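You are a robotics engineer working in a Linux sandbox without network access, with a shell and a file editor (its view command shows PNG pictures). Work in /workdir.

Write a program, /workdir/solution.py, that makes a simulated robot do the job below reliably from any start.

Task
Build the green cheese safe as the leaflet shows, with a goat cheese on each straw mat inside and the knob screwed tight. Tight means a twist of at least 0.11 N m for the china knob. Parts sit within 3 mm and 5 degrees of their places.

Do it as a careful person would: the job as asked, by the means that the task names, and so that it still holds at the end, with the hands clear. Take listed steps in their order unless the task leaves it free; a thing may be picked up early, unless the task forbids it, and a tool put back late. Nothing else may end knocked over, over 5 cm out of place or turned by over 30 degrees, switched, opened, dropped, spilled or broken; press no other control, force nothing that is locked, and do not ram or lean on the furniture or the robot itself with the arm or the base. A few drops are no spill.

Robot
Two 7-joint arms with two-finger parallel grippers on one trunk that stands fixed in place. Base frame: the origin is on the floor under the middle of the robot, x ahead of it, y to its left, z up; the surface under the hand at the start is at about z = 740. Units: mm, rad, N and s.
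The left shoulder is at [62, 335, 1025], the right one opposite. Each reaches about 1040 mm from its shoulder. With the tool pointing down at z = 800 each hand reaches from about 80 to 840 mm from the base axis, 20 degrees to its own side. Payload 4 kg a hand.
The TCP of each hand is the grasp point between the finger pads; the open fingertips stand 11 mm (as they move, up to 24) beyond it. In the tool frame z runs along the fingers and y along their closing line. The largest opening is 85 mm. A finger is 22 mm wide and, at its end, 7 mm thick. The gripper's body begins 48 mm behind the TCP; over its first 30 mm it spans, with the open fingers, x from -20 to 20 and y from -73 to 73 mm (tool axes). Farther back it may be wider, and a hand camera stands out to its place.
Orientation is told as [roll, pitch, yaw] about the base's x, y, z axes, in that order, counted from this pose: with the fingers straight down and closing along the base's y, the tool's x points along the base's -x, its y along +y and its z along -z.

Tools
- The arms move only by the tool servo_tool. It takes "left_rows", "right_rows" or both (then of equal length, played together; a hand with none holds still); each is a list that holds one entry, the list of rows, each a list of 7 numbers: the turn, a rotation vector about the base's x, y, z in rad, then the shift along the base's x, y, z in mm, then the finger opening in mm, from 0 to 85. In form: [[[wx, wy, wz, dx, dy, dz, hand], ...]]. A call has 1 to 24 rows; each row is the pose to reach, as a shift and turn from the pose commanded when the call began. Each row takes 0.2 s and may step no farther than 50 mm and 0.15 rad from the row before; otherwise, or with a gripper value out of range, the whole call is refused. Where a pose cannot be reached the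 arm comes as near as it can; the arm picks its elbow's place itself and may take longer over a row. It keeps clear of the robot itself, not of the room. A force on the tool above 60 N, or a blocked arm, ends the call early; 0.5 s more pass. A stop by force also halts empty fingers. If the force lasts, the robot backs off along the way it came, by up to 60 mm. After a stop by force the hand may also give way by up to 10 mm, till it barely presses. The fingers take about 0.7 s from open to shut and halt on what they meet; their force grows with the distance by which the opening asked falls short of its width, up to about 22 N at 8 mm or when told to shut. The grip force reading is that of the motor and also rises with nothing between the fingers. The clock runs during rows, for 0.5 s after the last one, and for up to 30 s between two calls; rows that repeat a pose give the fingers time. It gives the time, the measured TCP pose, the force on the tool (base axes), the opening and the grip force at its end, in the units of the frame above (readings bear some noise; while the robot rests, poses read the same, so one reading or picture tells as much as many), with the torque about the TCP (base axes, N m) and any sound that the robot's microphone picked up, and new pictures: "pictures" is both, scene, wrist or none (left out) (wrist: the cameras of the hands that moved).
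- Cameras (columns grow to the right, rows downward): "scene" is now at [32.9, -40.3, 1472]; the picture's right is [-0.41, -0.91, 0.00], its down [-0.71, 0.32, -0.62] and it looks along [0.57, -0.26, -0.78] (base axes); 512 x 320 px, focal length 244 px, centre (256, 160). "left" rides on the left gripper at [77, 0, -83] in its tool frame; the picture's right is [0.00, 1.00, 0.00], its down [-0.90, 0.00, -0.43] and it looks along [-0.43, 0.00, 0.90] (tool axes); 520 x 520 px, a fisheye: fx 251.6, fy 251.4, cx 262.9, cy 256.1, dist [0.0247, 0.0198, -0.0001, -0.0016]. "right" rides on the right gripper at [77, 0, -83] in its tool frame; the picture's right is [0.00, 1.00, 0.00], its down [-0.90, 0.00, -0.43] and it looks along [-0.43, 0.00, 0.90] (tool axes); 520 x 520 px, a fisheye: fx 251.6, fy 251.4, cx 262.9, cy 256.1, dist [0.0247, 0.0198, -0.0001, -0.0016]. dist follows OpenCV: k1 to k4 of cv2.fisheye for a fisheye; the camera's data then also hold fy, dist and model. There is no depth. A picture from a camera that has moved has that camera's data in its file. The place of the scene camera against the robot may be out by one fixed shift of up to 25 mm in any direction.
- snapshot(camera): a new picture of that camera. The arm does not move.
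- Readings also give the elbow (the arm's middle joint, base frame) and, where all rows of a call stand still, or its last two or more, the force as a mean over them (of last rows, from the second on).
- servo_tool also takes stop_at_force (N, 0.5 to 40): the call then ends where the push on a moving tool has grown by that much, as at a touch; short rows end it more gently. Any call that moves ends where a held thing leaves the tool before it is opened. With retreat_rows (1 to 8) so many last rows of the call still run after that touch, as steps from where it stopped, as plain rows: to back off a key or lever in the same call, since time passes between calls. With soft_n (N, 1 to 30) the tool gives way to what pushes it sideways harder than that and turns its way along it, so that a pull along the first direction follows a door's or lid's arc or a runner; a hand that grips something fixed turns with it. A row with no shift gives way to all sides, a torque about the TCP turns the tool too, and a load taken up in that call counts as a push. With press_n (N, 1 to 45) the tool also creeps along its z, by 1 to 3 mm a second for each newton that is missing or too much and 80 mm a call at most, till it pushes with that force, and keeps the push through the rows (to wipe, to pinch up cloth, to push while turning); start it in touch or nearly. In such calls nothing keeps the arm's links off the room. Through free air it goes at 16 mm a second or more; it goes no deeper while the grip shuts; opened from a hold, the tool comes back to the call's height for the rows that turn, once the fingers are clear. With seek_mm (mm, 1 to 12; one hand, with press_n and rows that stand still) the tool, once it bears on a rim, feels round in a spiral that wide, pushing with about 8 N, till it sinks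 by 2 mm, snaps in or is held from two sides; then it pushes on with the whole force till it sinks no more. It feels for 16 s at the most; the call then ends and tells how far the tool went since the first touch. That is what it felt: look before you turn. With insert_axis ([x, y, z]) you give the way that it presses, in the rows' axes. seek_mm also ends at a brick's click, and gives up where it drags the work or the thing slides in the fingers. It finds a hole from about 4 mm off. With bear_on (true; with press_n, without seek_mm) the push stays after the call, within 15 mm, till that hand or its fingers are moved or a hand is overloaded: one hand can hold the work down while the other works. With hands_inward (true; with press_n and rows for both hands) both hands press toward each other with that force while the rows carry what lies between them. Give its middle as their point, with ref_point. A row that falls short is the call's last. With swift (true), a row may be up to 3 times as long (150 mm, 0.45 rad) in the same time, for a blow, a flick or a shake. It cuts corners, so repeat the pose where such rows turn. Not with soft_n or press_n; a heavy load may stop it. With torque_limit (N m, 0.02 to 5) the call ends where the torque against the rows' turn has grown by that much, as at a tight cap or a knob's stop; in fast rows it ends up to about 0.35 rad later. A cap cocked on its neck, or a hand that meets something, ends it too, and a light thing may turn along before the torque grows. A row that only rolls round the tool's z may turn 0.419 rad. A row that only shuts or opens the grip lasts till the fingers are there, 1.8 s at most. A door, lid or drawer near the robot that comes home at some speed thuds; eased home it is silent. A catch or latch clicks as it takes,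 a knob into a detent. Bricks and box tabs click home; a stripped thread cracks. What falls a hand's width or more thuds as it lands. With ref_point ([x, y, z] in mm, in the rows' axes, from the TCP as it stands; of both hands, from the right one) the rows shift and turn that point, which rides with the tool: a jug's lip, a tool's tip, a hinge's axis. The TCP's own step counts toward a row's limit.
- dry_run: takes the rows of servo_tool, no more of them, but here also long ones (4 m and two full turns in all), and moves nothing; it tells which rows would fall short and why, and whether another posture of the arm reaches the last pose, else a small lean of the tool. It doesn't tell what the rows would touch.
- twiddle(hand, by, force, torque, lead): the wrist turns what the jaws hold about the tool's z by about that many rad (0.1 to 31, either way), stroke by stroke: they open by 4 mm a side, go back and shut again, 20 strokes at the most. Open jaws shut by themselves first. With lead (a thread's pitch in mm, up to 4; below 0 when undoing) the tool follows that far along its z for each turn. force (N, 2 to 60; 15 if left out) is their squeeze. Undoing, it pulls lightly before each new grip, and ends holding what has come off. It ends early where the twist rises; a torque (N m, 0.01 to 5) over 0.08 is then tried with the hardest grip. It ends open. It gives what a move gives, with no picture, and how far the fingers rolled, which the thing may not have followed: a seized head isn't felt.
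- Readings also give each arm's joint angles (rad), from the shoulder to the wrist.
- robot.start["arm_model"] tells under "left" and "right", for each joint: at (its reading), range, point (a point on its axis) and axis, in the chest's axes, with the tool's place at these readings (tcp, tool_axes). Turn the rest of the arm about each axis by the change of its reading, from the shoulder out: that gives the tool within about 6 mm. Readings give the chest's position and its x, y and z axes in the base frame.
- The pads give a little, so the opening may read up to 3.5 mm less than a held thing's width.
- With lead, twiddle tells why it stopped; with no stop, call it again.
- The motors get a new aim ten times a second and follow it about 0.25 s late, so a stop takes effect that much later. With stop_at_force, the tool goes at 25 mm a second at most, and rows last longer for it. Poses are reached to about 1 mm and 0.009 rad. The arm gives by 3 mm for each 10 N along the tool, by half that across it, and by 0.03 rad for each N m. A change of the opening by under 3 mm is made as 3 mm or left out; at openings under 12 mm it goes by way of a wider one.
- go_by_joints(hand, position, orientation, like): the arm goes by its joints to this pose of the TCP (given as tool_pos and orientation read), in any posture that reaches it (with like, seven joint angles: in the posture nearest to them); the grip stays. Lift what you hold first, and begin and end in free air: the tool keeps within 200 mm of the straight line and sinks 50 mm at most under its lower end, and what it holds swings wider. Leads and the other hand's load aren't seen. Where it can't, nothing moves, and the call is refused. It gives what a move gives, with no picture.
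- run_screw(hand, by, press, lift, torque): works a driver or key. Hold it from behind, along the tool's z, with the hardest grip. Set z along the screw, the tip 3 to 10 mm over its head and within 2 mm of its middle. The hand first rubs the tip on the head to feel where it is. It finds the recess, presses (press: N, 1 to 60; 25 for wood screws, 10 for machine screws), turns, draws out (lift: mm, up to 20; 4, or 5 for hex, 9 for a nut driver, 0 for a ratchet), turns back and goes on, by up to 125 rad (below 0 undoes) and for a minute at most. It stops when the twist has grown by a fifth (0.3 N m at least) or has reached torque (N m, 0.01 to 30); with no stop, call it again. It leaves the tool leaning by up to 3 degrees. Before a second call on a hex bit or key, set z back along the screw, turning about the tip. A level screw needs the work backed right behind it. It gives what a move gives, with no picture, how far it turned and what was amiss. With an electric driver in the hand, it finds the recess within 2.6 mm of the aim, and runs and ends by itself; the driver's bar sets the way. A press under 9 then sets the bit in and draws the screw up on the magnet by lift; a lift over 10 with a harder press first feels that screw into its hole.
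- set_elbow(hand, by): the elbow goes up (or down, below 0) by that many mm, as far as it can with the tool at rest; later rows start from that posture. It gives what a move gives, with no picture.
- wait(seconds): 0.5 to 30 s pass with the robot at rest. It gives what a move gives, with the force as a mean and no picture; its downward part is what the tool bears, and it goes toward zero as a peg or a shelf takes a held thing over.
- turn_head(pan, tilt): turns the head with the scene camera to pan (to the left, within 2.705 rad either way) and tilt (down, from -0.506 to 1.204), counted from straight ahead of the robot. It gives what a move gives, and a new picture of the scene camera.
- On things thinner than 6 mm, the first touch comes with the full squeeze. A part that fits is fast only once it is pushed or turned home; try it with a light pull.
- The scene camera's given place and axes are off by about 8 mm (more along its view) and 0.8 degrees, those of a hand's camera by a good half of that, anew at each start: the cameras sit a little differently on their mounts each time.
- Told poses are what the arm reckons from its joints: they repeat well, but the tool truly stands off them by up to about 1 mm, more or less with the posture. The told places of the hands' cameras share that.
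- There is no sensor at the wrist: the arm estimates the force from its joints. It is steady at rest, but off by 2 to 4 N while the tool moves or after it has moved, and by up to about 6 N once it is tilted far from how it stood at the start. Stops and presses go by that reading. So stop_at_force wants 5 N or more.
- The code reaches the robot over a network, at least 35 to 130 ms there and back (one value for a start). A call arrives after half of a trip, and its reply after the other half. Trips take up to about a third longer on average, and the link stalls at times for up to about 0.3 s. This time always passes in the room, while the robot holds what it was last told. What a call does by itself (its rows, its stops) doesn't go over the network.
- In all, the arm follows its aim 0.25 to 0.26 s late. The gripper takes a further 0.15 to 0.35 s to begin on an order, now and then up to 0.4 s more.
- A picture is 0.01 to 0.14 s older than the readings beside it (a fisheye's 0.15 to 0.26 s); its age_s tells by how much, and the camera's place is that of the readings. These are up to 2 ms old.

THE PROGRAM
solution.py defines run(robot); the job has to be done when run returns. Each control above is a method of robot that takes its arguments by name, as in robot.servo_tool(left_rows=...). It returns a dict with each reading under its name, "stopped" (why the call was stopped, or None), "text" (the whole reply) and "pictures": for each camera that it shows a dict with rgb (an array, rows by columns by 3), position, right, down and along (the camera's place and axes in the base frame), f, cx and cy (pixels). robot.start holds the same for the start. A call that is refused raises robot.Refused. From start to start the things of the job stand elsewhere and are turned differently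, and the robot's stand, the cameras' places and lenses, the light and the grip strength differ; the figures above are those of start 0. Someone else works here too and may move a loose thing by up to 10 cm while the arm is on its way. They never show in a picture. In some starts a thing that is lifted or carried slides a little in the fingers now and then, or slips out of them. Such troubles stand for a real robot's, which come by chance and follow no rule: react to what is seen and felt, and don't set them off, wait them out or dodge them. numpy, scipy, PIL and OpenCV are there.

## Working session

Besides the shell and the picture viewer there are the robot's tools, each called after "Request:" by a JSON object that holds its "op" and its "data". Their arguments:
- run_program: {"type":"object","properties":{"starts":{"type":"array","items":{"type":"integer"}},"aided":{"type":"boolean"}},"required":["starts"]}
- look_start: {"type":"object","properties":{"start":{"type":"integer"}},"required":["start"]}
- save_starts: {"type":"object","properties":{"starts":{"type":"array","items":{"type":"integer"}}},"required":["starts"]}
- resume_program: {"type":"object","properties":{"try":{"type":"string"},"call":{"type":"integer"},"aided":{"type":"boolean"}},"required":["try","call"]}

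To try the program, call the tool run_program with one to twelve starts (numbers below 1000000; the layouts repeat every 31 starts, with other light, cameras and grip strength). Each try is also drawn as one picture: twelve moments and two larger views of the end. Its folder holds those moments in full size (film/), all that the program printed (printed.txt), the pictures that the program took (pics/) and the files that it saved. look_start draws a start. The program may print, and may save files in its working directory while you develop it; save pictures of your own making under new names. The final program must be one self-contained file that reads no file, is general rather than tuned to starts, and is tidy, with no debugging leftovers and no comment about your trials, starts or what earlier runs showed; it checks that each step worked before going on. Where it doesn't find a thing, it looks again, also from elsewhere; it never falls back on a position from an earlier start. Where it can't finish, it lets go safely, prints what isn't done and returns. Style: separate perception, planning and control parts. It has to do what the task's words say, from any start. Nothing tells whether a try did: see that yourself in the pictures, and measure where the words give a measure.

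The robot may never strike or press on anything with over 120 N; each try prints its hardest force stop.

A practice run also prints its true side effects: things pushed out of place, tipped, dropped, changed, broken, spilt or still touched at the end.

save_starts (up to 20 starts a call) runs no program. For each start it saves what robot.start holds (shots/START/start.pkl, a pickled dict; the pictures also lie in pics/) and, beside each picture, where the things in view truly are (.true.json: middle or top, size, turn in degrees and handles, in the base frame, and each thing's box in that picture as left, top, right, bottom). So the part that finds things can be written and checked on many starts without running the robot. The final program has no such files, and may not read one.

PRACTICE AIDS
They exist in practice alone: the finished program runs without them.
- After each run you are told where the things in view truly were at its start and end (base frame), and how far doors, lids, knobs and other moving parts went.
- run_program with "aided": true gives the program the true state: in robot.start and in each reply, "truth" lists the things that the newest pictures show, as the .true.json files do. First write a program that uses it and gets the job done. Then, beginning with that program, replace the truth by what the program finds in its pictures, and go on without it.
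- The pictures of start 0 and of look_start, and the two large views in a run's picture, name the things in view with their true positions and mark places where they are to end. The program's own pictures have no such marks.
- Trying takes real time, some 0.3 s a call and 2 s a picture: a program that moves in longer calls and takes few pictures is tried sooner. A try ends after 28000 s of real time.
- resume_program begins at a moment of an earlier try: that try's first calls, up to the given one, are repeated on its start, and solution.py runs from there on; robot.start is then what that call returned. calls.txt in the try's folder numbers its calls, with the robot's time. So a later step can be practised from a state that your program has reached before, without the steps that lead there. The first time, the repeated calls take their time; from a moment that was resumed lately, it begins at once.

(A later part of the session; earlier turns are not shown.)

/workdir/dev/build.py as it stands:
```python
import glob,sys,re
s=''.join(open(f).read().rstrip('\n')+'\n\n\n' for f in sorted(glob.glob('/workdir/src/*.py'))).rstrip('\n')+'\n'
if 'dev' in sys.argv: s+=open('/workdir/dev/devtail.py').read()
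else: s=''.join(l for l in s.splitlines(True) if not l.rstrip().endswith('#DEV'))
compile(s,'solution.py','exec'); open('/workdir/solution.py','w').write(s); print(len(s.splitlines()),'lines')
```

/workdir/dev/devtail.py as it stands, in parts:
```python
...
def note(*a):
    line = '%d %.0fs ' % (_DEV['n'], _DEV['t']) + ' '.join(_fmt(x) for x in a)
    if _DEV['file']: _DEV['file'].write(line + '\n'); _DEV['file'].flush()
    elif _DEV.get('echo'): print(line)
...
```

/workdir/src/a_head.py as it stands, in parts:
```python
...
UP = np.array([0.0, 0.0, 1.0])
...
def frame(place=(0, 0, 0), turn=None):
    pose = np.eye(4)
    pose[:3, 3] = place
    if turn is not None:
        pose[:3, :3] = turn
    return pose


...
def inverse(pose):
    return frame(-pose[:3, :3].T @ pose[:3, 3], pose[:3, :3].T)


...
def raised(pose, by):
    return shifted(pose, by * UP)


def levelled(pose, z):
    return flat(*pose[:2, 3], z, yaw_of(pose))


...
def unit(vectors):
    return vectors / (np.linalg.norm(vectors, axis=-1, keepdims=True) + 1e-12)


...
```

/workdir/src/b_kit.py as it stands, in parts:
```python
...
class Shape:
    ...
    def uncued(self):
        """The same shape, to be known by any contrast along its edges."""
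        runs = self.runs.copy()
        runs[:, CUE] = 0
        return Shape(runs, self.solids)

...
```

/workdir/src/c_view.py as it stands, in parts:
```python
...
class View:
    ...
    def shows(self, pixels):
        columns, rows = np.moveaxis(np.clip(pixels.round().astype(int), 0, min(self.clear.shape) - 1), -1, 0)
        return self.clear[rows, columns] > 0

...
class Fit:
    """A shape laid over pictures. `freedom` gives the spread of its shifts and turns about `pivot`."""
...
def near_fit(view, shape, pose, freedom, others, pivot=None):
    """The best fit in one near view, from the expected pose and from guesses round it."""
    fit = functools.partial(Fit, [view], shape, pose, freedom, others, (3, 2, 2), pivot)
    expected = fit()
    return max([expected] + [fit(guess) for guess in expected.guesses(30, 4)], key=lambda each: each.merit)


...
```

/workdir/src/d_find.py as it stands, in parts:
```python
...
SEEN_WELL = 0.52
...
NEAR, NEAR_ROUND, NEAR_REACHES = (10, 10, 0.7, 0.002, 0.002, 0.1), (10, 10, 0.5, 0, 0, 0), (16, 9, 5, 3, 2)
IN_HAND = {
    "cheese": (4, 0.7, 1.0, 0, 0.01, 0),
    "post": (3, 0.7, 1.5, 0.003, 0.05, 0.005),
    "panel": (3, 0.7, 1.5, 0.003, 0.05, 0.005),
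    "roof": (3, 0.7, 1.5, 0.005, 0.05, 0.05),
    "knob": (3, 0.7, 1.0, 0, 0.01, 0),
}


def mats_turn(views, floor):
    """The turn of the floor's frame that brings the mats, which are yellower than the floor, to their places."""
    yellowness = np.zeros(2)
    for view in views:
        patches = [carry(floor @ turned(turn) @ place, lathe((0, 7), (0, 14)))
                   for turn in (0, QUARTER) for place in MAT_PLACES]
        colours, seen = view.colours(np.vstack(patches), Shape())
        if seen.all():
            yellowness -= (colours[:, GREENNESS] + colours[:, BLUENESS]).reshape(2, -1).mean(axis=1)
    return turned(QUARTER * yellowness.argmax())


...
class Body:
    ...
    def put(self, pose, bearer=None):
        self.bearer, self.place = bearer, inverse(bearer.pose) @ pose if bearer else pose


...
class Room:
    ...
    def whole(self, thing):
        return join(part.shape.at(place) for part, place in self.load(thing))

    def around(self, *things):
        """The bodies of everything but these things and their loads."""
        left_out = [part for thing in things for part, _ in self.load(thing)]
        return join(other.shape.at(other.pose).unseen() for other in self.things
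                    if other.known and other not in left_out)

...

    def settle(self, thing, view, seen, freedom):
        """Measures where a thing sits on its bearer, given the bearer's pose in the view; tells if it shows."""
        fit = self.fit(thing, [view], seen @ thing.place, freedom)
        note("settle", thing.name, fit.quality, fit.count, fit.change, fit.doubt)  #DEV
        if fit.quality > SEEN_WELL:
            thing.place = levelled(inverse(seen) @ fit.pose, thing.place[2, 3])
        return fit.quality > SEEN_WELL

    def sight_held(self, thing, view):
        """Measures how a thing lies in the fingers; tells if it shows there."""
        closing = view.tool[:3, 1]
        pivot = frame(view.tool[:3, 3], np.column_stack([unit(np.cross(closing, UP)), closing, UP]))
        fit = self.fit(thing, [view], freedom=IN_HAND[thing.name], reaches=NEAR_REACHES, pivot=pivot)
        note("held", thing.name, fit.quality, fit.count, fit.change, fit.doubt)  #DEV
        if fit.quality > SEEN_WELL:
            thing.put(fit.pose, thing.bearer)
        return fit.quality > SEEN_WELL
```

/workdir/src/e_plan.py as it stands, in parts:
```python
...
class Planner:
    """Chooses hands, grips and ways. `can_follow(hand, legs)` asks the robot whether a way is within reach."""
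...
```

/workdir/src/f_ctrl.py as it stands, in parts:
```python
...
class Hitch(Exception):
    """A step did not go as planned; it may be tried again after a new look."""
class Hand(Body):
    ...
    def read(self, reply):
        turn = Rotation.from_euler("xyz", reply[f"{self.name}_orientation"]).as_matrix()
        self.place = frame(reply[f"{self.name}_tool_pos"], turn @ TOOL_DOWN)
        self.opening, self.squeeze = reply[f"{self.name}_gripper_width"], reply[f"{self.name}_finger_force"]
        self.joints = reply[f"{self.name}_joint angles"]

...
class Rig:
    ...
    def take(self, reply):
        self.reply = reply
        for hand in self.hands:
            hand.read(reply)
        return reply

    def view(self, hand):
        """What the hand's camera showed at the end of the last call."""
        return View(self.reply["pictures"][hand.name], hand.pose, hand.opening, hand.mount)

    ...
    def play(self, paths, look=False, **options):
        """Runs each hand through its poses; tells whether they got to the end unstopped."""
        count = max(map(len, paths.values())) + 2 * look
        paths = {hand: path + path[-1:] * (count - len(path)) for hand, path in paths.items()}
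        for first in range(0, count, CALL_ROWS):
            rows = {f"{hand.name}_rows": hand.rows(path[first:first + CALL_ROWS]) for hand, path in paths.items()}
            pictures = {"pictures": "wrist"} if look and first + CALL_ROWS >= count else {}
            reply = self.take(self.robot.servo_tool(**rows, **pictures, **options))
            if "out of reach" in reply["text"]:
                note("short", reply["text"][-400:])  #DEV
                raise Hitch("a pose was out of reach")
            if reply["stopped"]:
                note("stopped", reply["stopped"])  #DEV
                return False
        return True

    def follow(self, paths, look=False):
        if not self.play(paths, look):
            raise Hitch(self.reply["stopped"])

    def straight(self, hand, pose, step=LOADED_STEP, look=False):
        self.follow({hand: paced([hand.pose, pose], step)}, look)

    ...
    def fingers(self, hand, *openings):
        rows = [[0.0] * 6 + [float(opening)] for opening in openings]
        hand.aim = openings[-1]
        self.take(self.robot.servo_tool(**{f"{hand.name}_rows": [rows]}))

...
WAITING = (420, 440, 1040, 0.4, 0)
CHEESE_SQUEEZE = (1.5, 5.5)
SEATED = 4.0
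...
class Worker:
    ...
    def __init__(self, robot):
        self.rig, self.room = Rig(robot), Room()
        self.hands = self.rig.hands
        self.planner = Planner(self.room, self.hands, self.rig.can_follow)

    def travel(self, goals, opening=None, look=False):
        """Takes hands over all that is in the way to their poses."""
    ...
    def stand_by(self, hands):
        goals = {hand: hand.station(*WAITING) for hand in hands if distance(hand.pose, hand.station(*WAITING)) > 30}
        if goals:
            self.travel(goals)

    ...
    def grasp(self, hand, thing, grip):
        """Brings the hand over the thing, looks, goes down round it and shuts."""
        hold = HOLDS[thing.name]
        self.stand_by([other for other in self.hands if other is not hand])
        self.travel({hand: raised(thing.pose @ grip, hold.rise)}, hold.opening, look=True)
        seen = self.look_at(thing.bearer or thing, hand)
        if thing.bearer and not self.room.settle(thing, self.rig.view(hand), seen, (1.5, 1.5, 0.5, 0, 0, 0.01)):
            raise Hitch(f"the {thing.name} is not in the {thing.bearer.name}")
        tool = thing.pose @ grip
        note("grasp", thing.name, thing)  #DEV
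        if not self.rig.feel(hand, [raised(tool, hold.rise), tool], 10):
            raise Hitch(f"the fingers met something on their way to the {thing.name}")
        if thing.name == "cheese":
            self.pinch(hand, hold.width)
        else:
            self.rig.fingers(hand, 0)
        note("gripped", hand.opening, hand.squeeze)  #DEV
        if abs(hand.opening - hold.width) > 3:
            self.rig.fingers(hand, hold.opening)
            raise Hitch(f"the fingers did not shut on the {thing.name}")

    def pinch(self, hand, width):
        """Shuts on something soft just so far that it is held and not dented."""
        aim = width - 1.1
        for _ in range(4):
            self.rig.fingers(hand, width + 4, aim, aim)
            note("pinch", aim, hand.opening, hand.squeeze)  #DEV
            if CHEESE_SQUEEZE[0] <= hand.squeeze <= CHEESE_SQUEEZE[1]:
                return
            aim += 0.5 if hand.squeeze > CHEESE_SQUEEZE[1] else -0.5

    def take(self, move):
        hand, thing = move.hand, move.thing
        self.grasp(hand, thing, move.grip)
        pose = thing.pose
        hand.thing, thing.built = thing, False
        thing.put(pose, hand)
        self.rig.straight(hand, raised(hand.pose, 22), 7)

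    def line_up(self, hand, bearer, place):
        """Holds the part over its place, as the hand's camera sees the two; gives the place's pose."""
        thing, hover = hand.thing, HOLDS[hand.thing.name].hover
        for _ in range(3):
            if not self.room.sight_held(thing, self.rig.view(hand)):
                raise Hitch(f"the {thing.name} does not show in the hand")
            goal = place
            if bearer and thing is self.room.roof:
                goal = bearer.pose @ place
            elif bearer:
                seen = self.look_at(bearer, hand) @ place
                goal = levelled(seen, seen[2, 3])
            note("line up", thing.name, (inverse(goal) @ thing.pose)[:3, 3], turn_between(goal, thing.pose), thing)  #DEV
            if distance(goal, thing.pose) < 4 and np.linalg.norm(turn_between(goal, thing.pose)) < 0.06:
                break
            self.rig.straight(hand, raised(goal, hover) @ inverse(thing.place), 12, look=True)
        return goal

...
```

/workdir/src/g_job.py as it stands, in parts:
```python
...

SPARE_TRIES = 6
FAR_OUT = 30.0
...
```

View /workdir/v/a.png

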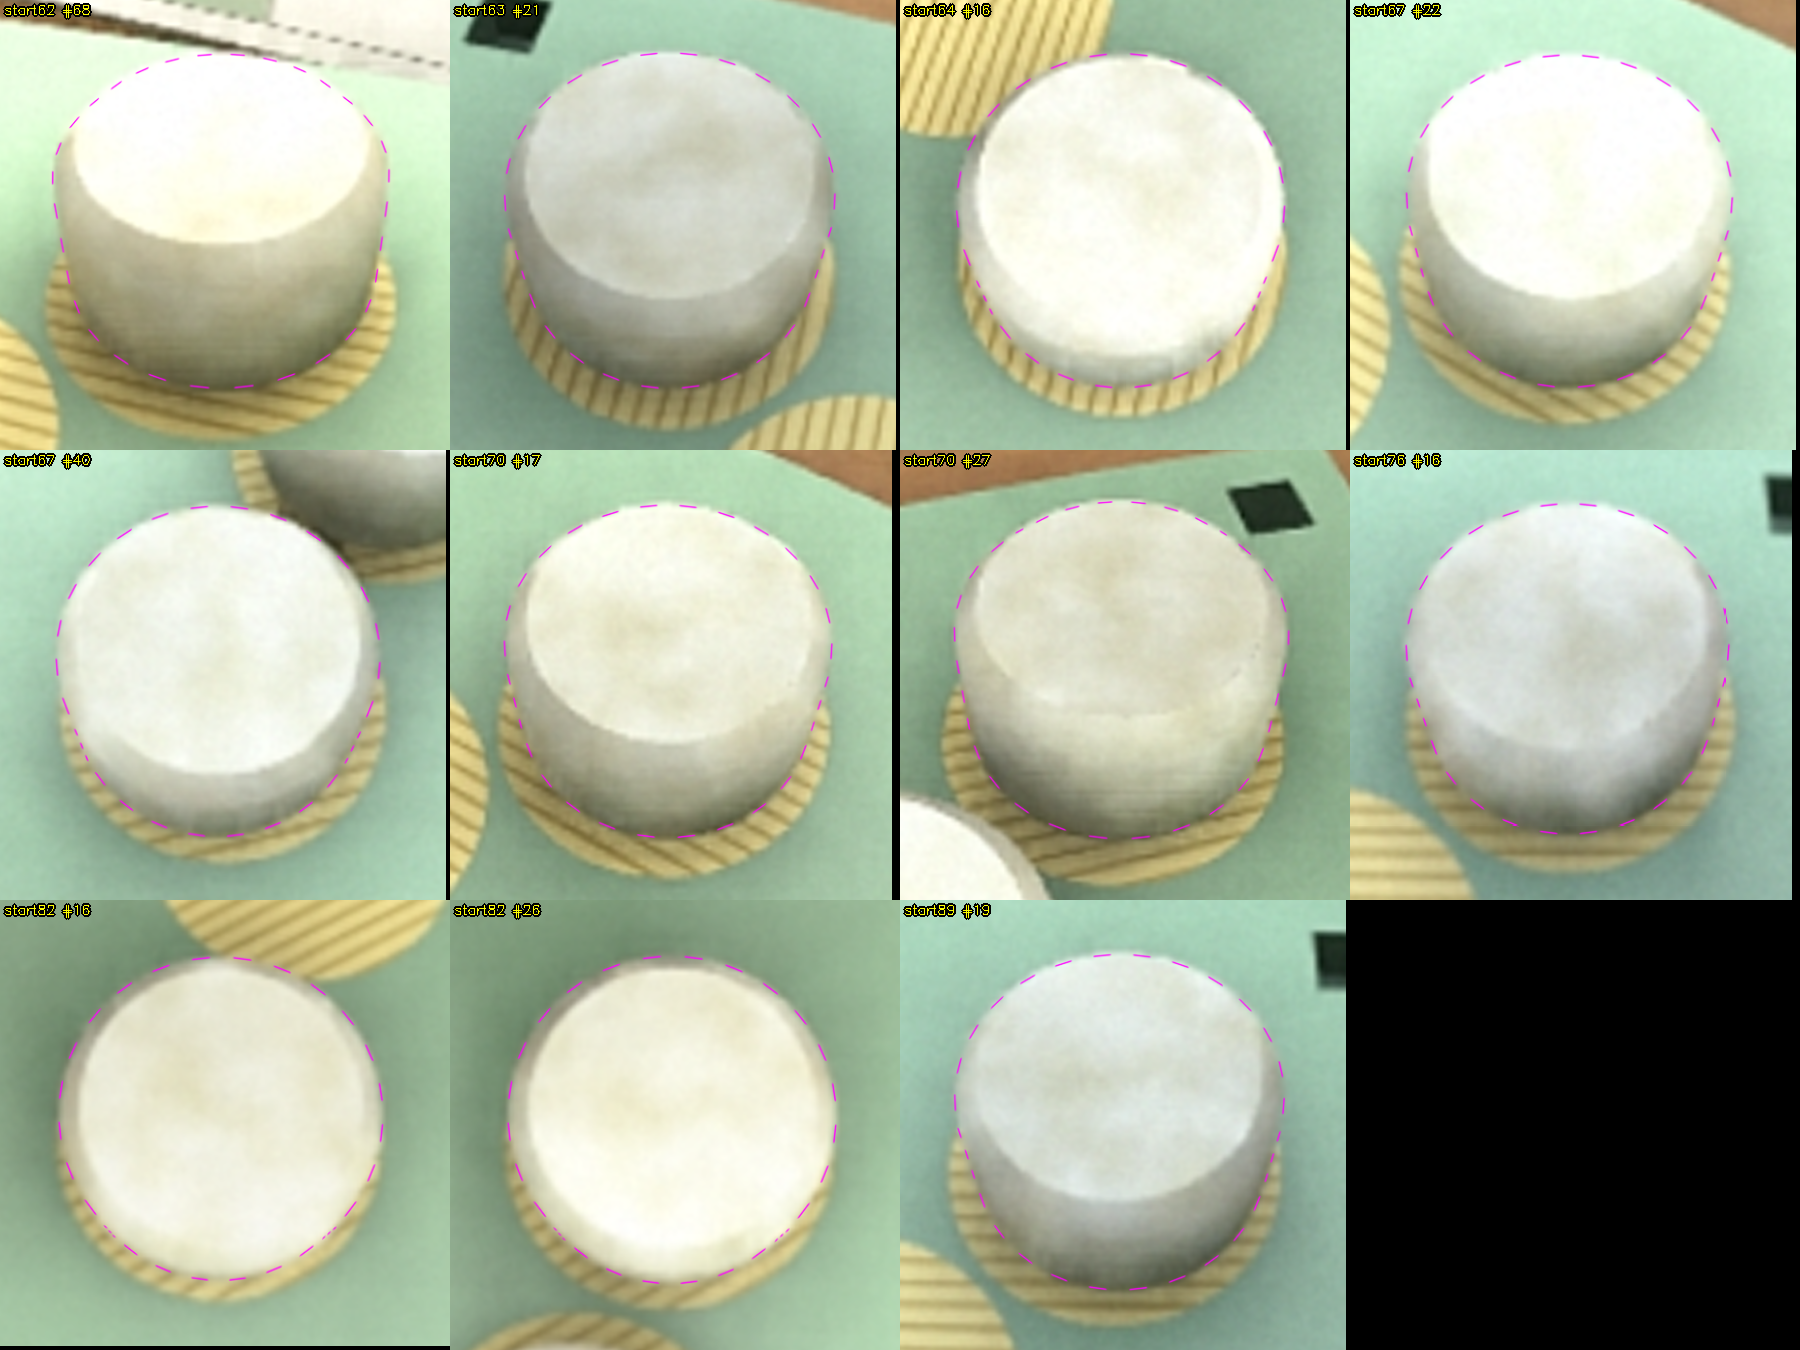

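```bash
cd /workdir; cat > dev/ed.py <<'E'
def sub(f,a,b):
    f='/workdir/src/'+f; s=open(f).read(); assert s.count(a)==1,(f,s.count(a),a); open(f,'w').write(s.replace(a,b))
def cut(f,a,b,new):
    f='/workdir/src/'+f; s=open(f).read(); i=s.index(a); j=s.index(b,i+1) if b else len(s); open(f,'w').write(s[:i]+new+s[j:])
E
cd dev; python3 - <<'E'
from ed import *
cut('d_find.py','IN_HAND = {','def mats_turn','''IN_HAND = {
    "cheese": (2, 0.5, 2, 0, 0.03, 0),
    "post": (2, 0.5, 3, 0.002, 0.04, 0.004),
    "panel": (2, 0.5, 3, 0.002, 0.04, 0.004),
    "roof": (2, 0.5, 2, 0.005, 0.04, 0.04),
    "knob": (2, 0.5, 2, 0, 0.03, 0),
}


''')
cut('d_find.py','    def settle(self',None,'''    def settle(self, thing, view, seen, freedom):
        """Measures where a thing sits on its bearer, given the bearer's pose in the view; tells if it shows."""
        fit = near_fit(view, self.whole(thing).uncued(), seen @ thing.place, freedom, self.around(thing))
        note("settle", thing.name, fit.quality, fit.count, fit.change, fit.doubt)  #DEV
        if fit.quality > SEEN_WELL:
            thing.place = levelled(inverse(seen) @ fit.pose, thing.place[2, 3])
        return fit.quality > SEEN_WELL

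    def sight_held(self, thing, view):
        """Measures how a thing lies in the fingers; tells if it shows there."""
        closing = view.tool[:3, 1]
        pivot = frame(view.tool[:3, 3], np.column_stack([unit(np.cross(closing, UP)), closing, UP]))
        shape, others = thing.shape.uncued(), self.around(thing)
        fit = near_fit(view, shape, thing.pose, IN_HAND[thing.name], others, pivot)
        still = Fit([view], shape, thing.pose, (0.5, 0.5, 0.5, 0, 0, 0), others, (3, 2, 2), pivot)
        note("held", thing.name, fit.quality, fit.count, fit.change, "gain", fit.merit - still.merit, thing)  #DEV
        if fit.quality > 0.6 and fit.merit > still.merit + 0.25 * fit.count:
            note("SLID", thing.name)  #DEV
            thing.put(fit.pose, thing.bearer)
''')
sub('f_ctrl.py','''            if not self.room.sight_held(thing, self.rig.view(hand)):
                raise Hitch(f"the {thing.name} does not show in the hand")
''','''            self.room.sight_held(thing, self.rig.view(hand))
''')
sub('f_ctrl.py','''        self.planner = Planner(self.room, self.hands, self.rig.can_follow)
''','''        self.planner = Planner(self.room, self.hands, self.can_follow)

    def can_follow(self, hand, legs):
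        self.make_room(hand)
        return self.rig.can_follow(hand, legs)

    def make_room(self, hand):
        self.stand_by([other for other in self.hands if other is not hand])
''')
s=open('/workdir/src/f_ctrl.py').read()
s=s.replace('''        self.stand_by([other for other in self.hands if other is not hand])
        self.travel({hand: raised(thing''','''        self.make_room(hand)
        self.travel({hand: raised(thing''').replace('''        self.stand_by([other for other in self.hands if other is not hand])
        over = ''','''        self.make_room(hand)
        over = ''')
open('/workdir/src/f_ctrl.py','w').write(s)
cut('f_ctrl.py','    def pinch(self','    def take(self, move','''    def pinch(self, hand, width):
        """Shuts by small steps on something soft, just so far that it is held and not dented."""
        aim = width - 1.1
        for _ in range(4):
            self.rig.fingers(hand, aim + 6.4, aim + 3.2, aim, aim, aim, aim)
            note("pinch", aim, hand.opening, hand.squeeze)  #DEV
            if CHEESE_SQUEEZE[0] <= hand.squeeze <= CHEESE_SQUEEZE[1]:
                return
            self.rig.fingers(hand, aim + 6.4)
            aim += 0.5 if hand.squeeze > CHEESE_SQUEEZE[1] else -0.5

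''')
sub('f_ctrl.py','''            self.rig.fingers(hand, aim + 6.4)
            aim += 0.5 if hand.squeeze > CHEESE_SQUEEZE[1] else -0.5
''','''            aim += 0.5 if hand.squeeze > CHEESE_SQUEEZE[1] else -0.5
            self.rig.fingers(hand, width + 8)
''')
sub('f_ctrl.py','CHEESE_SQUEEZE = (1.5, 5.5)','CHEESE_SQUEEZE = (1.0, 5.5)')
sub('f_ctrl.py','''        self.rig.straight(hand, raised(hand.pose, 22), 7)
''','''        self.rig.straight(hand, raised(hand.pose, 22), 7, look=True)
        self.room.sight_held(thing, self.rig.view(hand))
''')
sub('f_ctrl.py','''                note("stopped", reply["stopped"])  #DEV
                return False
''','''                note("stopped", reply["stopped"])  #DEV
                for hand in paths:
                    if hand.thing and "left the tool" in reply["stopped"]:
                        thing, hand.thing = hand.thing, None
                        thing.put(None)
                        raise Hitch(f"the {thing.name} slipped out of the hand")
                return False
''')
sub('g_job.py','SPARE_TRIES = 6','SPARE_TRIES = 2')
E
cd ..; python3 dev/build.py dev
```

```text
1617 lines
```

Request:
{"op": "run_program", "data": {"starts": [62,64,67,70,76,82,95,101], "aided": true}}

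```text
start 62: the program ran to its end; ended at 523 s after 138 calls; force stops 0; side effects: none; picture: runs/011_start62/film.png
truly, at the start (base frame, mm): cheese safe floor middle [566.0, -163.0, 754.0], turned -82.0 degrees; grooved post middle [629.0, -356.0, 810.0], turned -93.0 degrees; gauze panel middle [461.0, -346.0, 794.0], turned 1.0 degrees; grooved post middle [626.0, -414.0, 810.0], turned -93.0 degrees; gauze panel middle [461.0, -387.0, 794.0], turned 1.0 degrees; grooved post middle [623.0, -472.0, 810.0], turned -3.0 degrees; gauze panel middle [462.0, -429.0, 794.0], turned 1.0 degrees; grooved post middle [620.0, -530.0, 810.0], turned -3.0 degrees; gauze panel middle [463.0, -471.0, 794.0], turned 1.0 degrees; goat cheese middle [608.0, -4.0, 756.0], turned -23.0 degrees; goat cheese middle [638.0, 198.0, 756.0], turned 38.0 degrees; cheese safe roof middle [470.0, 65.0, 768.0], turned -90.0 degrees; china knob middle [470.0, 227.0, 757.0], turned -16.0 degrees; panel holder middle [462.0, -408.0, 752.0], turned -89.0 degrees; post holder middle [624.0, -443.0, 750.0], turned -93.0 degrees; cheese safe leaflet middle [784.0, -150.0, 873.0], turned -90.0 degrees
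truly, at the end (base frame, mm): cheese safe floor middle [566.0, -163.0, 754.0], turned -82.0 degrees; grooved post middle [490.0, -105.0, 818.0], turned -82.0 degrees; gauze panel middle [634.0, -154.0, 817.0], turned -82.0 degrees; grooved post middle [624.0, -86.0, 818.0], turned -172.0 degrees; gauze panel middle [557.0, -95.0, 817.0], turned 8.0 degrees; grooved post middle [508.0, -239.0, 818.0], turned 8.0 degrees; gauze panel middle [499.0, -172.0, 817.0], turned 98.0 degrees; grooved post middle [643.0, -221.0, 818.0], turned 98.0 degrees; gauze panel middle [575.0, -230.0, 817.0], turned 8.0 degrees; goat cheese middle [592.0, -182.0, 784.0], turned -15.0 degrees; goat cheese middle [542.0, -143.0, 784.0], turned 31.0 degrees; cheese safe roof middle [566.0, -163.0, 897.0], turned -81.0 degrees; china knob middle [566.0, -163.0, 931.0], turned -21.0 degrees; panel holder middle [462.0, -408.0, 752.0], turned -89.0 degrees; post holder middle [624.0, -443.0, 750.0], turned -93.0 degrees; hive roof middle [448.0, -785.0, 768.0], turned -90.0 degrees
The cheese safe is built and its knob is tight.
time 522.9 calls 138 cpu 15

start 64: the program ran to its end; ended at 330 s after 133 calls; force stops 0; side effects: none; picture: runs/011_start64/film.png
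truly, at the start (base frame, mm): cheese safe floor middle [647.0, -93.0, 754.0], turned -73.0 degrees; grooved post middle [743.0, -316.0, 810.0], turned -79.0 degrees; gauze panel middle [610.0, -280.0, 794.0], turned -10.0 degrees; grooved post middle [753.0, -373.0, 810.0], turned -79.0 degrees; gauze panel middle [603.0, -322.0, 794.0], turned -10.0 degrees; grooved post middle [764.0, -430.0, 810.0], turned 11.0 degrees; gauze panel middle [596.0, -363.0, 794.0], turned -10.0 degrees; grooved post middle [775.0, -487.0, 810.0], turned 11.0 degrees; gauze panel middle [589.0, -405.0, 794.0], turned -10.0 degrees; goat cheese middle [875.0, 239.0, 756.0], turned 125.0 degrees; goat cheese middle [766.0, 165.0, 756.0], turned 55.0 degrees; cheese safe roof middle [605.0, 141.0, 768.0], turned 88.0 degrees; china knob middle [743.0, 289.0, 757.0], turned -105.0 degrees; panel holder middle [600.0, -342.0, 752.0], turned -100.0 degrees; post holder middle [759.0, -402.0, 750.0], turned -79.0 degrees
truly, at the end (base frame, mm): cheese safe floor middle [597.0, -103.0, 754.0], turned -68.0 degrees; grooved post middle [560.0, -192.0, 818.0], turned 22.0 degrees; gauze panel middle [567.0, -46.0, 828.0], turned -71.0 degrees; grooved post middle [635.0, -15.0, 818.0], turned -158.0 degrees; gauze panel middle [603.0, -322.0, 794.0], turned -10.0 degrees; grooved post middle [686.0, -141.0, 818.0], turned 112.0 degrees; gauze panel middle [596.0, -363.0, 794.0], turned -10.0 degrees; grooved post middle [509.0, -66.0, 818.0], turned -68.0 degrees; gauze panel middle [661.0, -78.0, 817.0], turned 112.0 degrees; goat cheese middle [571.0, -92.0, 784.0], turned 116.0 degrees; goat cheese middle [628.0, -115.0, 784.0], turned 62.0 degrees; cheese safe roof middle [605.0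, 141.0, 768.0], turned 88.0 degrees; china knob middle [743.0, 289.0, 757.0], turned -105.0 degrees; panel holder middle [600.0, -342.0, 752.0], turned -100.0 degrees; hive roof middle [598.0, -735.0, 768.0], turned -90.0 degrees; post holder middle [759.0, -402.0, 750.0], turned -80.0 degrees
Looking again: the panel does not show in its place
Looking again: the panel is not in the floor
Looking again: the panel is not in the floor
Looking again: the panel is not in the floor
Looking again: the panel is not in the floor
Not done: the panel is not in the floor
time 329.5 calls 133 cpu 24

start 67: the program ran to its end; ended at 336 s after 131 calls; force stops 0; side effects: cs roof is still touched; picture: runs/011_start67/film.png
truly, at the start (base frame, mm): cheese safe floor middle [588.0, 47.0, 754.0], turned -92.0 degrees; grooved post middle [671.0, -95.0, 810.0], turned -95.0 degrees; gauze panel middle [498.0, -138.0, 794.0], turned 13.0 degrees; grooved post middle [666.0, -153.0, 810.0], turned -95.0 degrees; gauze panel middle [507.0, -179.0, 794.0], turned 13.0 degrees; grooved post middle [661.0, -211.0, 810.0], turned -5.0 degrees; gauze panel middle [517.0, -220.0, 794.0], turned 13.0 degrees; grooved post middle [656.0, -269.0, 810.0], turned -5.0 degrees; gauze panel middle [527.0, -261.0, 794.0], turned 13.0 degrees; goat cheese middle [653.0, 317.0, 756.0], turned 109.0 degrees; goat cheese middle [834.0, 282.0, 756.0], turned 29.0 degrees; cheese safe roof middle [506.0, 285.0, 768.0], turned -83.0 degrees; china knob middle [674.0, 218.0, 757.0], turned 124.0 degrees; panel holder middle [512.0, -199.0, 752.0], turned -77.0 degrees; post holder middle [663.0, -182.0, 750.0], turned -95.0 degrees; cheese safe leaflet middle [828.0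, -5.0, 873.0], turned -93.0 degrees
truly, at the end (base frame, mm): cheese safe floor middle [510.0, 47.0, 754.0], turned -95.0 degrees; grooved post middle [448.0, 121.0, 818.0], turned -96.0 degrees; gauze panel middle [515.0, 115.0, 817.0], turned -5.0 degrees; grooved post middle [583.0, 109.0, 818.0], turned 175.0 degrees; gauze panel middle [577.0, 42.0, 818.0], turned 85.0 degrees; grooved post middle [571.0, -26.0, 818.0], turned 85.0 degrees; gauze panel middle [441.0, 53.0, 817.0], turned -95.0 degrees; grooved post middle [436.0, -15.0, 818.0], turned -5.0 degrees; gauze panel middle [503.0, -21.0, 817.0], turned -4.0 degrees; goat cheese middle [529.0, 23.0, 784.0], turned 103.0 degrees; goat cheese middle [491.0, 70.0, 784.0], turned 24.0 degrees; cheese safe roof middle [419.0, 440.0, 1017.0], turned -82.0 degrees; china knob middle [674.0, 218.0, 757.0], turned 124.0 degrees; hive roof middle [498.0, -585.0, 768.0], turned -90.0 degrees; panel holder middle [512.0, -198.0, 752.0], turned -77.0 degrees; crown board middle [660.0, -585.0, 750.0], turned -90.0 degrees
Looking again: the floor is not where it was
Looking again: the floor is not where it was
Looking again: the floor is not where it was
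Not done: the floor is not where it was
time 335.6 calls 131 cpu 17

start 70: the program ran to its end; ended at 282 s after 118 calls; force stops 0; side effects: none; picture: runs/011_start70/film.png
truly, at the start (base frame, mm): cheese safe floor middle [588.0, -17.0, 754.0], turned -86.0 degrees; grooved post middle [655.0, -173.0, 810.0], turned -83.0 degrees; gauze panel middle [524.0, -198.0, 794.0], turned -10.0 degrees; grooved post middle [662.0, -231.0, 810.0], turned -83.0 degrees; gauze panel middle [517.0, -239.0, 794.0], turned -10.0 degrees; grooved post middle [669.0, -288.0, 810.0], turned 7.0 degrees; gauze panel middle [509.0, -280.0, 794.0], turned -10.0 degrees; grooved post middle [676.0, -346.0, 810.0], turned 7.0 degrees; gauze panel middle [502.0, -322.0, 794.0], turned -10.0 degrees; goat cheese middle [690.0, 157.0, 756.0], turned -164.0 degrees; goat cheese middle [783.0, 262.0, 756.0], turned -1.0 degrees; cheese safe roof middle [535.0, 222.0, 768.0], turned 75.0 degrees; china knob middle [713.0, 305.0, 757.0], turned -161.0 degrees; panel holder middle [513.0, -260.0, 752.0], turned -100.0 degrees; post holder middle [666.0, -260.0, 750.0], turned -83.0 degrees; hive roof middle [498.0, -635.0, 768.0], turned -90.0 degrees
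truly, at the end (base frame, mm): cheese safe floor middle [588.0, -17.0, 754.0], turned -86.0 degrees; grooved post middle [655.0, -173.0, 810.0], turned -83.0 degrees; gauze panel middle [524.0, -198.0, 794.0], turned -10.0 degrees; grooved post middle [651.0, 55.0, 818.0], turned -176.0 degrees; gauze panel middle [517.0, -239.0, 794.0], turned -10.0 degrees; grooved post middle [669.0, -288.0, 810.0], turned 7.0 degrees; gauze panel middle [509.0, -280.0, 794.0], turned -10.0 degrees; grooved post middle [691.0, -77.0, 781.0], turned 94.0 degrees; gauze panel middle [502.0, -322.0, 794.0], turned -10.0 degrees; goat cheese middle [610.0, -38.0, 784.0], turned -160.0 degrees; goat cheese middle [565.0, 3.0, 784.0], turned -117.0 degrees; cheese safe roof middle [535.0, 222.0, 768.0], turned 75.0 degrees; china knob middle [713.0, 305.0, 757.0], turned -161.0 degrees; hive roof middle [498.0, -635.0, 768.0], turned -90.0 degrees; panel holder middle [513.0, -260.0, 752.0], turned -100.0 degrees; post holder middle [666.0, -260.0, 750.0], turned -83.0 degrees
Looking again: the fingers did not shut on the cheese
Looking again: the post does not go in
Looking again: the post does not go in
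Looking again: the post does not go in
Looking again: the post does not show in its place
Looking again: the post is not in the floor
Not done: the post is not in the floor
time 282.1 calls 118 cpu 17

start 76: the program ran to its end; ended at 382 s after 156 calls; force stops 0; side effects: cs panel2 on the floor; picture: runs/011_start76/film.png
truly, at the start (base frame, mm): cheese safe floor middle [699.0, -30.0, 754.0], turned -111.0 degrees; grooved post middle [742.0, -207.0, 810.0], turned -77.0 degrees; gauze panel middle [613.0, -209.0, 794.0], turned -4.0 degrees; grooved post middle [754.0, -264.0, 810.0], turned -77.0 degrees; gauze panel middle [611.0, -251.0, 794.0], turned -4.0 degrees; grooved post middle [767.0, -320.0, 810.0], turned 13.0 degrees; gauze panel middle [608.0, -293.0, 794.0], turned -4.0 degrees; grooved post middle [780.0, -377.0, 810.0], turned 13.0 degrees; gauze panel middle [605.0, -335.0, 794.0], turned -4.0 degrees; goat cheese middle [535.0, 65.0, 756.0], turned -119.0 degrees; goat cheese middle [747.0, 242.0, 756.0], turned -46.0 degrees; cheese safe roof middle [582.0, 219.0, 768.0], turned -176.0 degrees; china knob middle [853.0, 303.0, 757.0], turned 99.0 degrees; panel holder middle [609.0, -272.0, 752.0], turned -94.0 degrees; post holder middle [761.0, -292.0, 750.0], turned -77.0 degrees
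truly, at the end (base frame, mm): cheese safe floor middle [572.0, -29.0, 754.0], turned -110.0 degrees; grooved post middle [486.0, -70.0, 818.0], turned -20.0 degrees; gauze panel middle [596.0, 35.0, 817.0], turned -20.0 degrees; grooved post middle [660.0, 12.0, 818.0], turned 160.0 degrees; gauze panel middle [637.0, -51.0, 817.0], turned -110.0 degrees; grooved post middle [531.0, 58.0, 818.0], turned -109.0 degrees; gauze panel middle [-105.0, -274.0, 3.0], turned -26.0 degrees; grooved post middle [614.0, -116.0, 818.0], turned 73.0 degrees; gauze panel middle [509.0, -5.0, 817.0], turned 70.0 degrees; goat cheese middle [587.0, -57.0, 784.0], turned -123.0 degrees; goat cheese middle [560.0, -2.0, 784.0], turned -36.0 degrees; cheese safe roof middle [582.0, 219.0, 768.0], turned -176.0 degrees; china knob middle [853.0, 303.0, 757.0], turned 99.0 degrees; panel holder middle [609.0, -272.0, 752.0], turned -94.0 degrees; hive roof middle [598.0, -685.0, 768.0], turned -90.0 degrees
Looking again: the panel does not go in
Looking again: the panel does not go in
Looking again: the panel slipped out of the hand
Not done: the panel slipped out of the hand
time 381.5 calls 156 cpu 16

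start 82: the program ran to its end; ended at 375 s after 152 calls; force stops 0; side effects: cs roof is still touched; picture: runs/011_start82/film.png
truly, at the start (base frame, mm): cheese safe floor middle [710.0, -74.0, 754.0], turned -94.0 degrees; grooved post middle [739.0, -223.0, 810.0], turned -93.0 degrees; gauze panel middle [613.0, -246.0, 794.0], turned -7.0 degrees; grooved post middle [736.0, -281.0, 810.0], turned -93.0 degrees; gauze panel middle [608.0, -288.0, 794.0], turned -7.0 degrees; grooved post middle [733.0, -339.0, 810.0], turned -3.0 degrees; gauze panel middle [603.0, -329.0, 794.0], turned -7.0 degrees; grooved post middle [729.0, -397.0, 810.0], turned -3.0 degrees; gauze panel middle [598.0, -371.0, 794.0], turned -7.0 degrees; goat cheese middle [784.0, 95.0, 756.0], turned -94.0 degrees; goat cheese middle [859.0, 293.0, 756.0], turned -56.0 degrees; cheese safe roof middle [605.0, 153.0, 768.0], turned -79.0 degrees; china knob middle [616.0, 318.0, 757.0], turned 57.0 degrees; panel holder middle [606.0, -309.0, 752.0], turned -97.0 degrees; post holder middle [734.0, -310.0, 750.0], turned -93.0 degrees
truly, at the end (base frame, mm): cheese safe floor middle [588.0, -69.0, 754.0], turned -97.0 degrees; grooved post middle [528.0, 7.0, 818.0], turned -96.0 degrees; gauze panel middle [656.0, -77.0, 817.0], turned -97.0 degrees; grooved post middle [664.0, -9.0, 818.0], turned 174.0 degrees; gauze panel middle [596.0, -2.0, 817.0], turned -6.0 degrees; grooved post middle [648.0, -144.0, 818.0], turned 83.0 degrees; gauze panel middle [580.0, -136.0, 817.0], turned -7.0 degrees; grooved post middle [513.0, -129.0, 818.0], turned -7.0 degrees; gauze panel middle [521.0, -61.0, 817.0], turned -97.0 degrees; goat cheese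 middle [607.0, -94.0, 784.0], turned -88.0 degrees; goat cheese middle [570.0, -47.0, 784.0], turned -64.0 degrees; cheese safe roof middle [421.0, 439.0, 1017.0], turned -82.0 degrees; china knob middle [616.0, 318.0, 757.0], turned 57.0 degrees; panel holder middle [606.0, -309.0, 752.0], turned -97.0 degrees; hive roof middle [598.0, -685.0, 768.0], turned -90.0 degrees; post holder middle [734.0, -310.0, 750.0], turned -93.0 degrees
Looking again: the cheese is not where it was
Looking again: the floor is not where it was
Looking again: the floor is not where it was
Looking again: the floor is not where it was
Not done: the floor is not where it was
time 375.3 calls 152 cpu 20

start 95: the program ran to its end; ended at 423 s after 174 calls; force stops 0; side effects: cs roof is still touched; picture: runs/011_start95/film.png
truly, at the start (base frame, mm): cheese safe floor middle [647.0, -93.0, 754.0], turned -73.0 degrees; grooved post middle [743.0, -316.0, 810.0], turned -79.0 degrees; gauze panel middle [610.0, -280.0, 794.0], turned -10.0 degrees; grooved post middle [753.0, -373.0, 810.0], turned -79.0 degrees; gauze panel middle [603.0, -322.0, 794.0], turned -10.0 degrees; grooved post middle [764.0, -430.0, 810.0], turned 11.0 degrees; gauze panel middle [596.0, -363.0, 794.0], turned -10.0 degrees; grooved post middle [775.0, -487.0, 810.0], turned 11.0 degrees; gauze panel middle [589.0, -405.0, 794.0], turned -10.0 degrees; goat cheese middle [875.0, 239.0, 756.0], turned 125.0 degrees; goat cheese middle [766.0, 165.0, 756.0], turned 55.0 degrees; cheese safe roof middle [605.0, 141.0, 768.0], turned 88.0 degrees; china knob middle [743.0, 289.0, 757.0], turned -105.0 degrees; panel holder middle [600.0, -342.0, 752.0], turned -100.0 degrees
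truly, at the end (base frame, mm): cheese safe floor middle [610.0, -108.0, 754.0], turned -75.0 degrees; grooved post middle [561.0, -191.0, 818.0], turned 15.0 degrees; gauze panel middle [592.0, -42.0, 817.0], turned 15.0 degrees; grooved post middle [659.0, -25.0, 818.0], turned -166.0 degrees; gauze panel middle [626.0, -174.0, 817.0], turned 14.0 degrees; grooved post middle [693.0, -157.0, 818.0], turned 105.0 degrees; gauze panel middle [544.0, -124.0, 817.0], turned -76.0 degrees; grooved post middle [527.0, -59.0, 818.0], turned -75.0 degrees; gauze panel middle [675.0, -90.0, 817.0], turned 105.0 degrees; goat cheese middle [585.0, -91.0, 784.0], turned 109.0 degrees; goat cheese middle [637.0, -123.0, 784.0], turned 55.0 degrees; cheese safe roof middle [419.0, -439.0, 1016.0], turned 56.0 degrees; china knob middle [743.0, 289.0, 757.0], turned -105.0 degrees; panel holder middle [600.0, -343.0, 752.0], turned -100.0 degrees; hive roof middle [598.0, -735.0, 768.0], turned -90.0 degrees; post holder middle [759.0, -402.0, 750.0], turned -79.0 degrees
Looking again: the panel does not show in its place
Looking again: the roof slipped out of the hand
Looking again: the right hand has no free way
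Looking again: the roof does not go in
Not done: the roof does not go in
time 422.6 calls 174 cpu 27

start 101: the program ran to its end; ended at 84 s after 27 calls; force stops 0; side effects: none; picture: runs/011_start101/film.png
truly, at the start (base frame, mm): cheese safe floor middle [588.0, -17.0, 754.0], turned -86.0 degrees; grooved post middle [655.0, -173.0, 810.0], turned -83.0 degrees; gauze panel middle [524.0, -198.0, 794.0], turned -10.0 degrees; grooved post middle [662.0, -231.0, 810.0], turned -83.0 degrees; gauze panel middle [517.0, -239.0, 794.0], turned -10.0 degrees; grooved post middle [669.0, -288.0, 810.0], turned 7.0 degrees; gauze panel middle [509.0, -280.0, 794.0], turned -10.0 degrees; grooved post middle [676.0, -346.0, 810.0], turned 7.0 degrees; gauze panel middle [502.0, -322.0, 794.0], turned -10.0 degrees; goat cheese middle [690.0, 157.0, 756.0], turned -164.0 degrees; goat cheese middle [783.0, 262.0, 756.0], turned -1.0 degrees; cheese safe roof middle [535.0, 222.0, 768.0], turned 75.0 degrees; china knob middle [713.0, 305.0, 757.0], turned -161.0 degrees; panel holder middle [513.0, -260.0, 752.0], turned -100.0 degrees; post holder middle [666.0, -260.0, 750.0], turned -83.0 degrees; cheese safe leaflet middle [834.0, 0.0, 873.0], turned -90.0 degrees
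truly, at the end (base frame, mm): cheese safe floor middle [588.0, -17.0, 754.0], turned -86.0 degrees; grooved post middle [655.0, -173.0, 810.0], turned -83.0 degrees; gauze panel middle [524.0, -198.0, 794.0], turned -10.0 degrees; grooved post middle [662.0, -231.0, 810.0], turned -83.0 degrees; gauze panel middle [517.0, -239.0, 794.0], turned -10.0 degrees; grooved post middle [669.0, -288.0, 810.0], turned 7.0 degrees; gauze panel middle [509.0, -280.0, 794.0], turned -10.0 degrees; grooved post middle [676.0, -346.0, 810.0], turned 7.0 degrees; gauze panel middle [502.0, -322.0, 794.0], turned -10.0 degrees; goat cheese middle [611.0, -37.0, 784.0], turned -161.0 degrees; goat cheese middle [840.0, 264.0, 756.0], turned 0.0 degrees; cheese safe roof middle [535.0, 222.0, 768.0], turned 75.0 degrees; china knob middle [713.0, 305.0, 757.0], turned -161.0 degrees; hive roof middle [498.0, -635.0, 768.0], turned -90.0 degrees; panel holder middle [513.0, -260.0, 752.0], turned -100.0 degrees; post holder middle [666.0, -260.0, 750.0], turned -83.0 degrees
Looking again: the cheese is not where it was
Looking again: no grip takes a cheese to its place
Looking again: no grip takes a cheese to its place
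Not done: no grip takes a cheese to its place
time 84.5 calls 27 cpu 14
```

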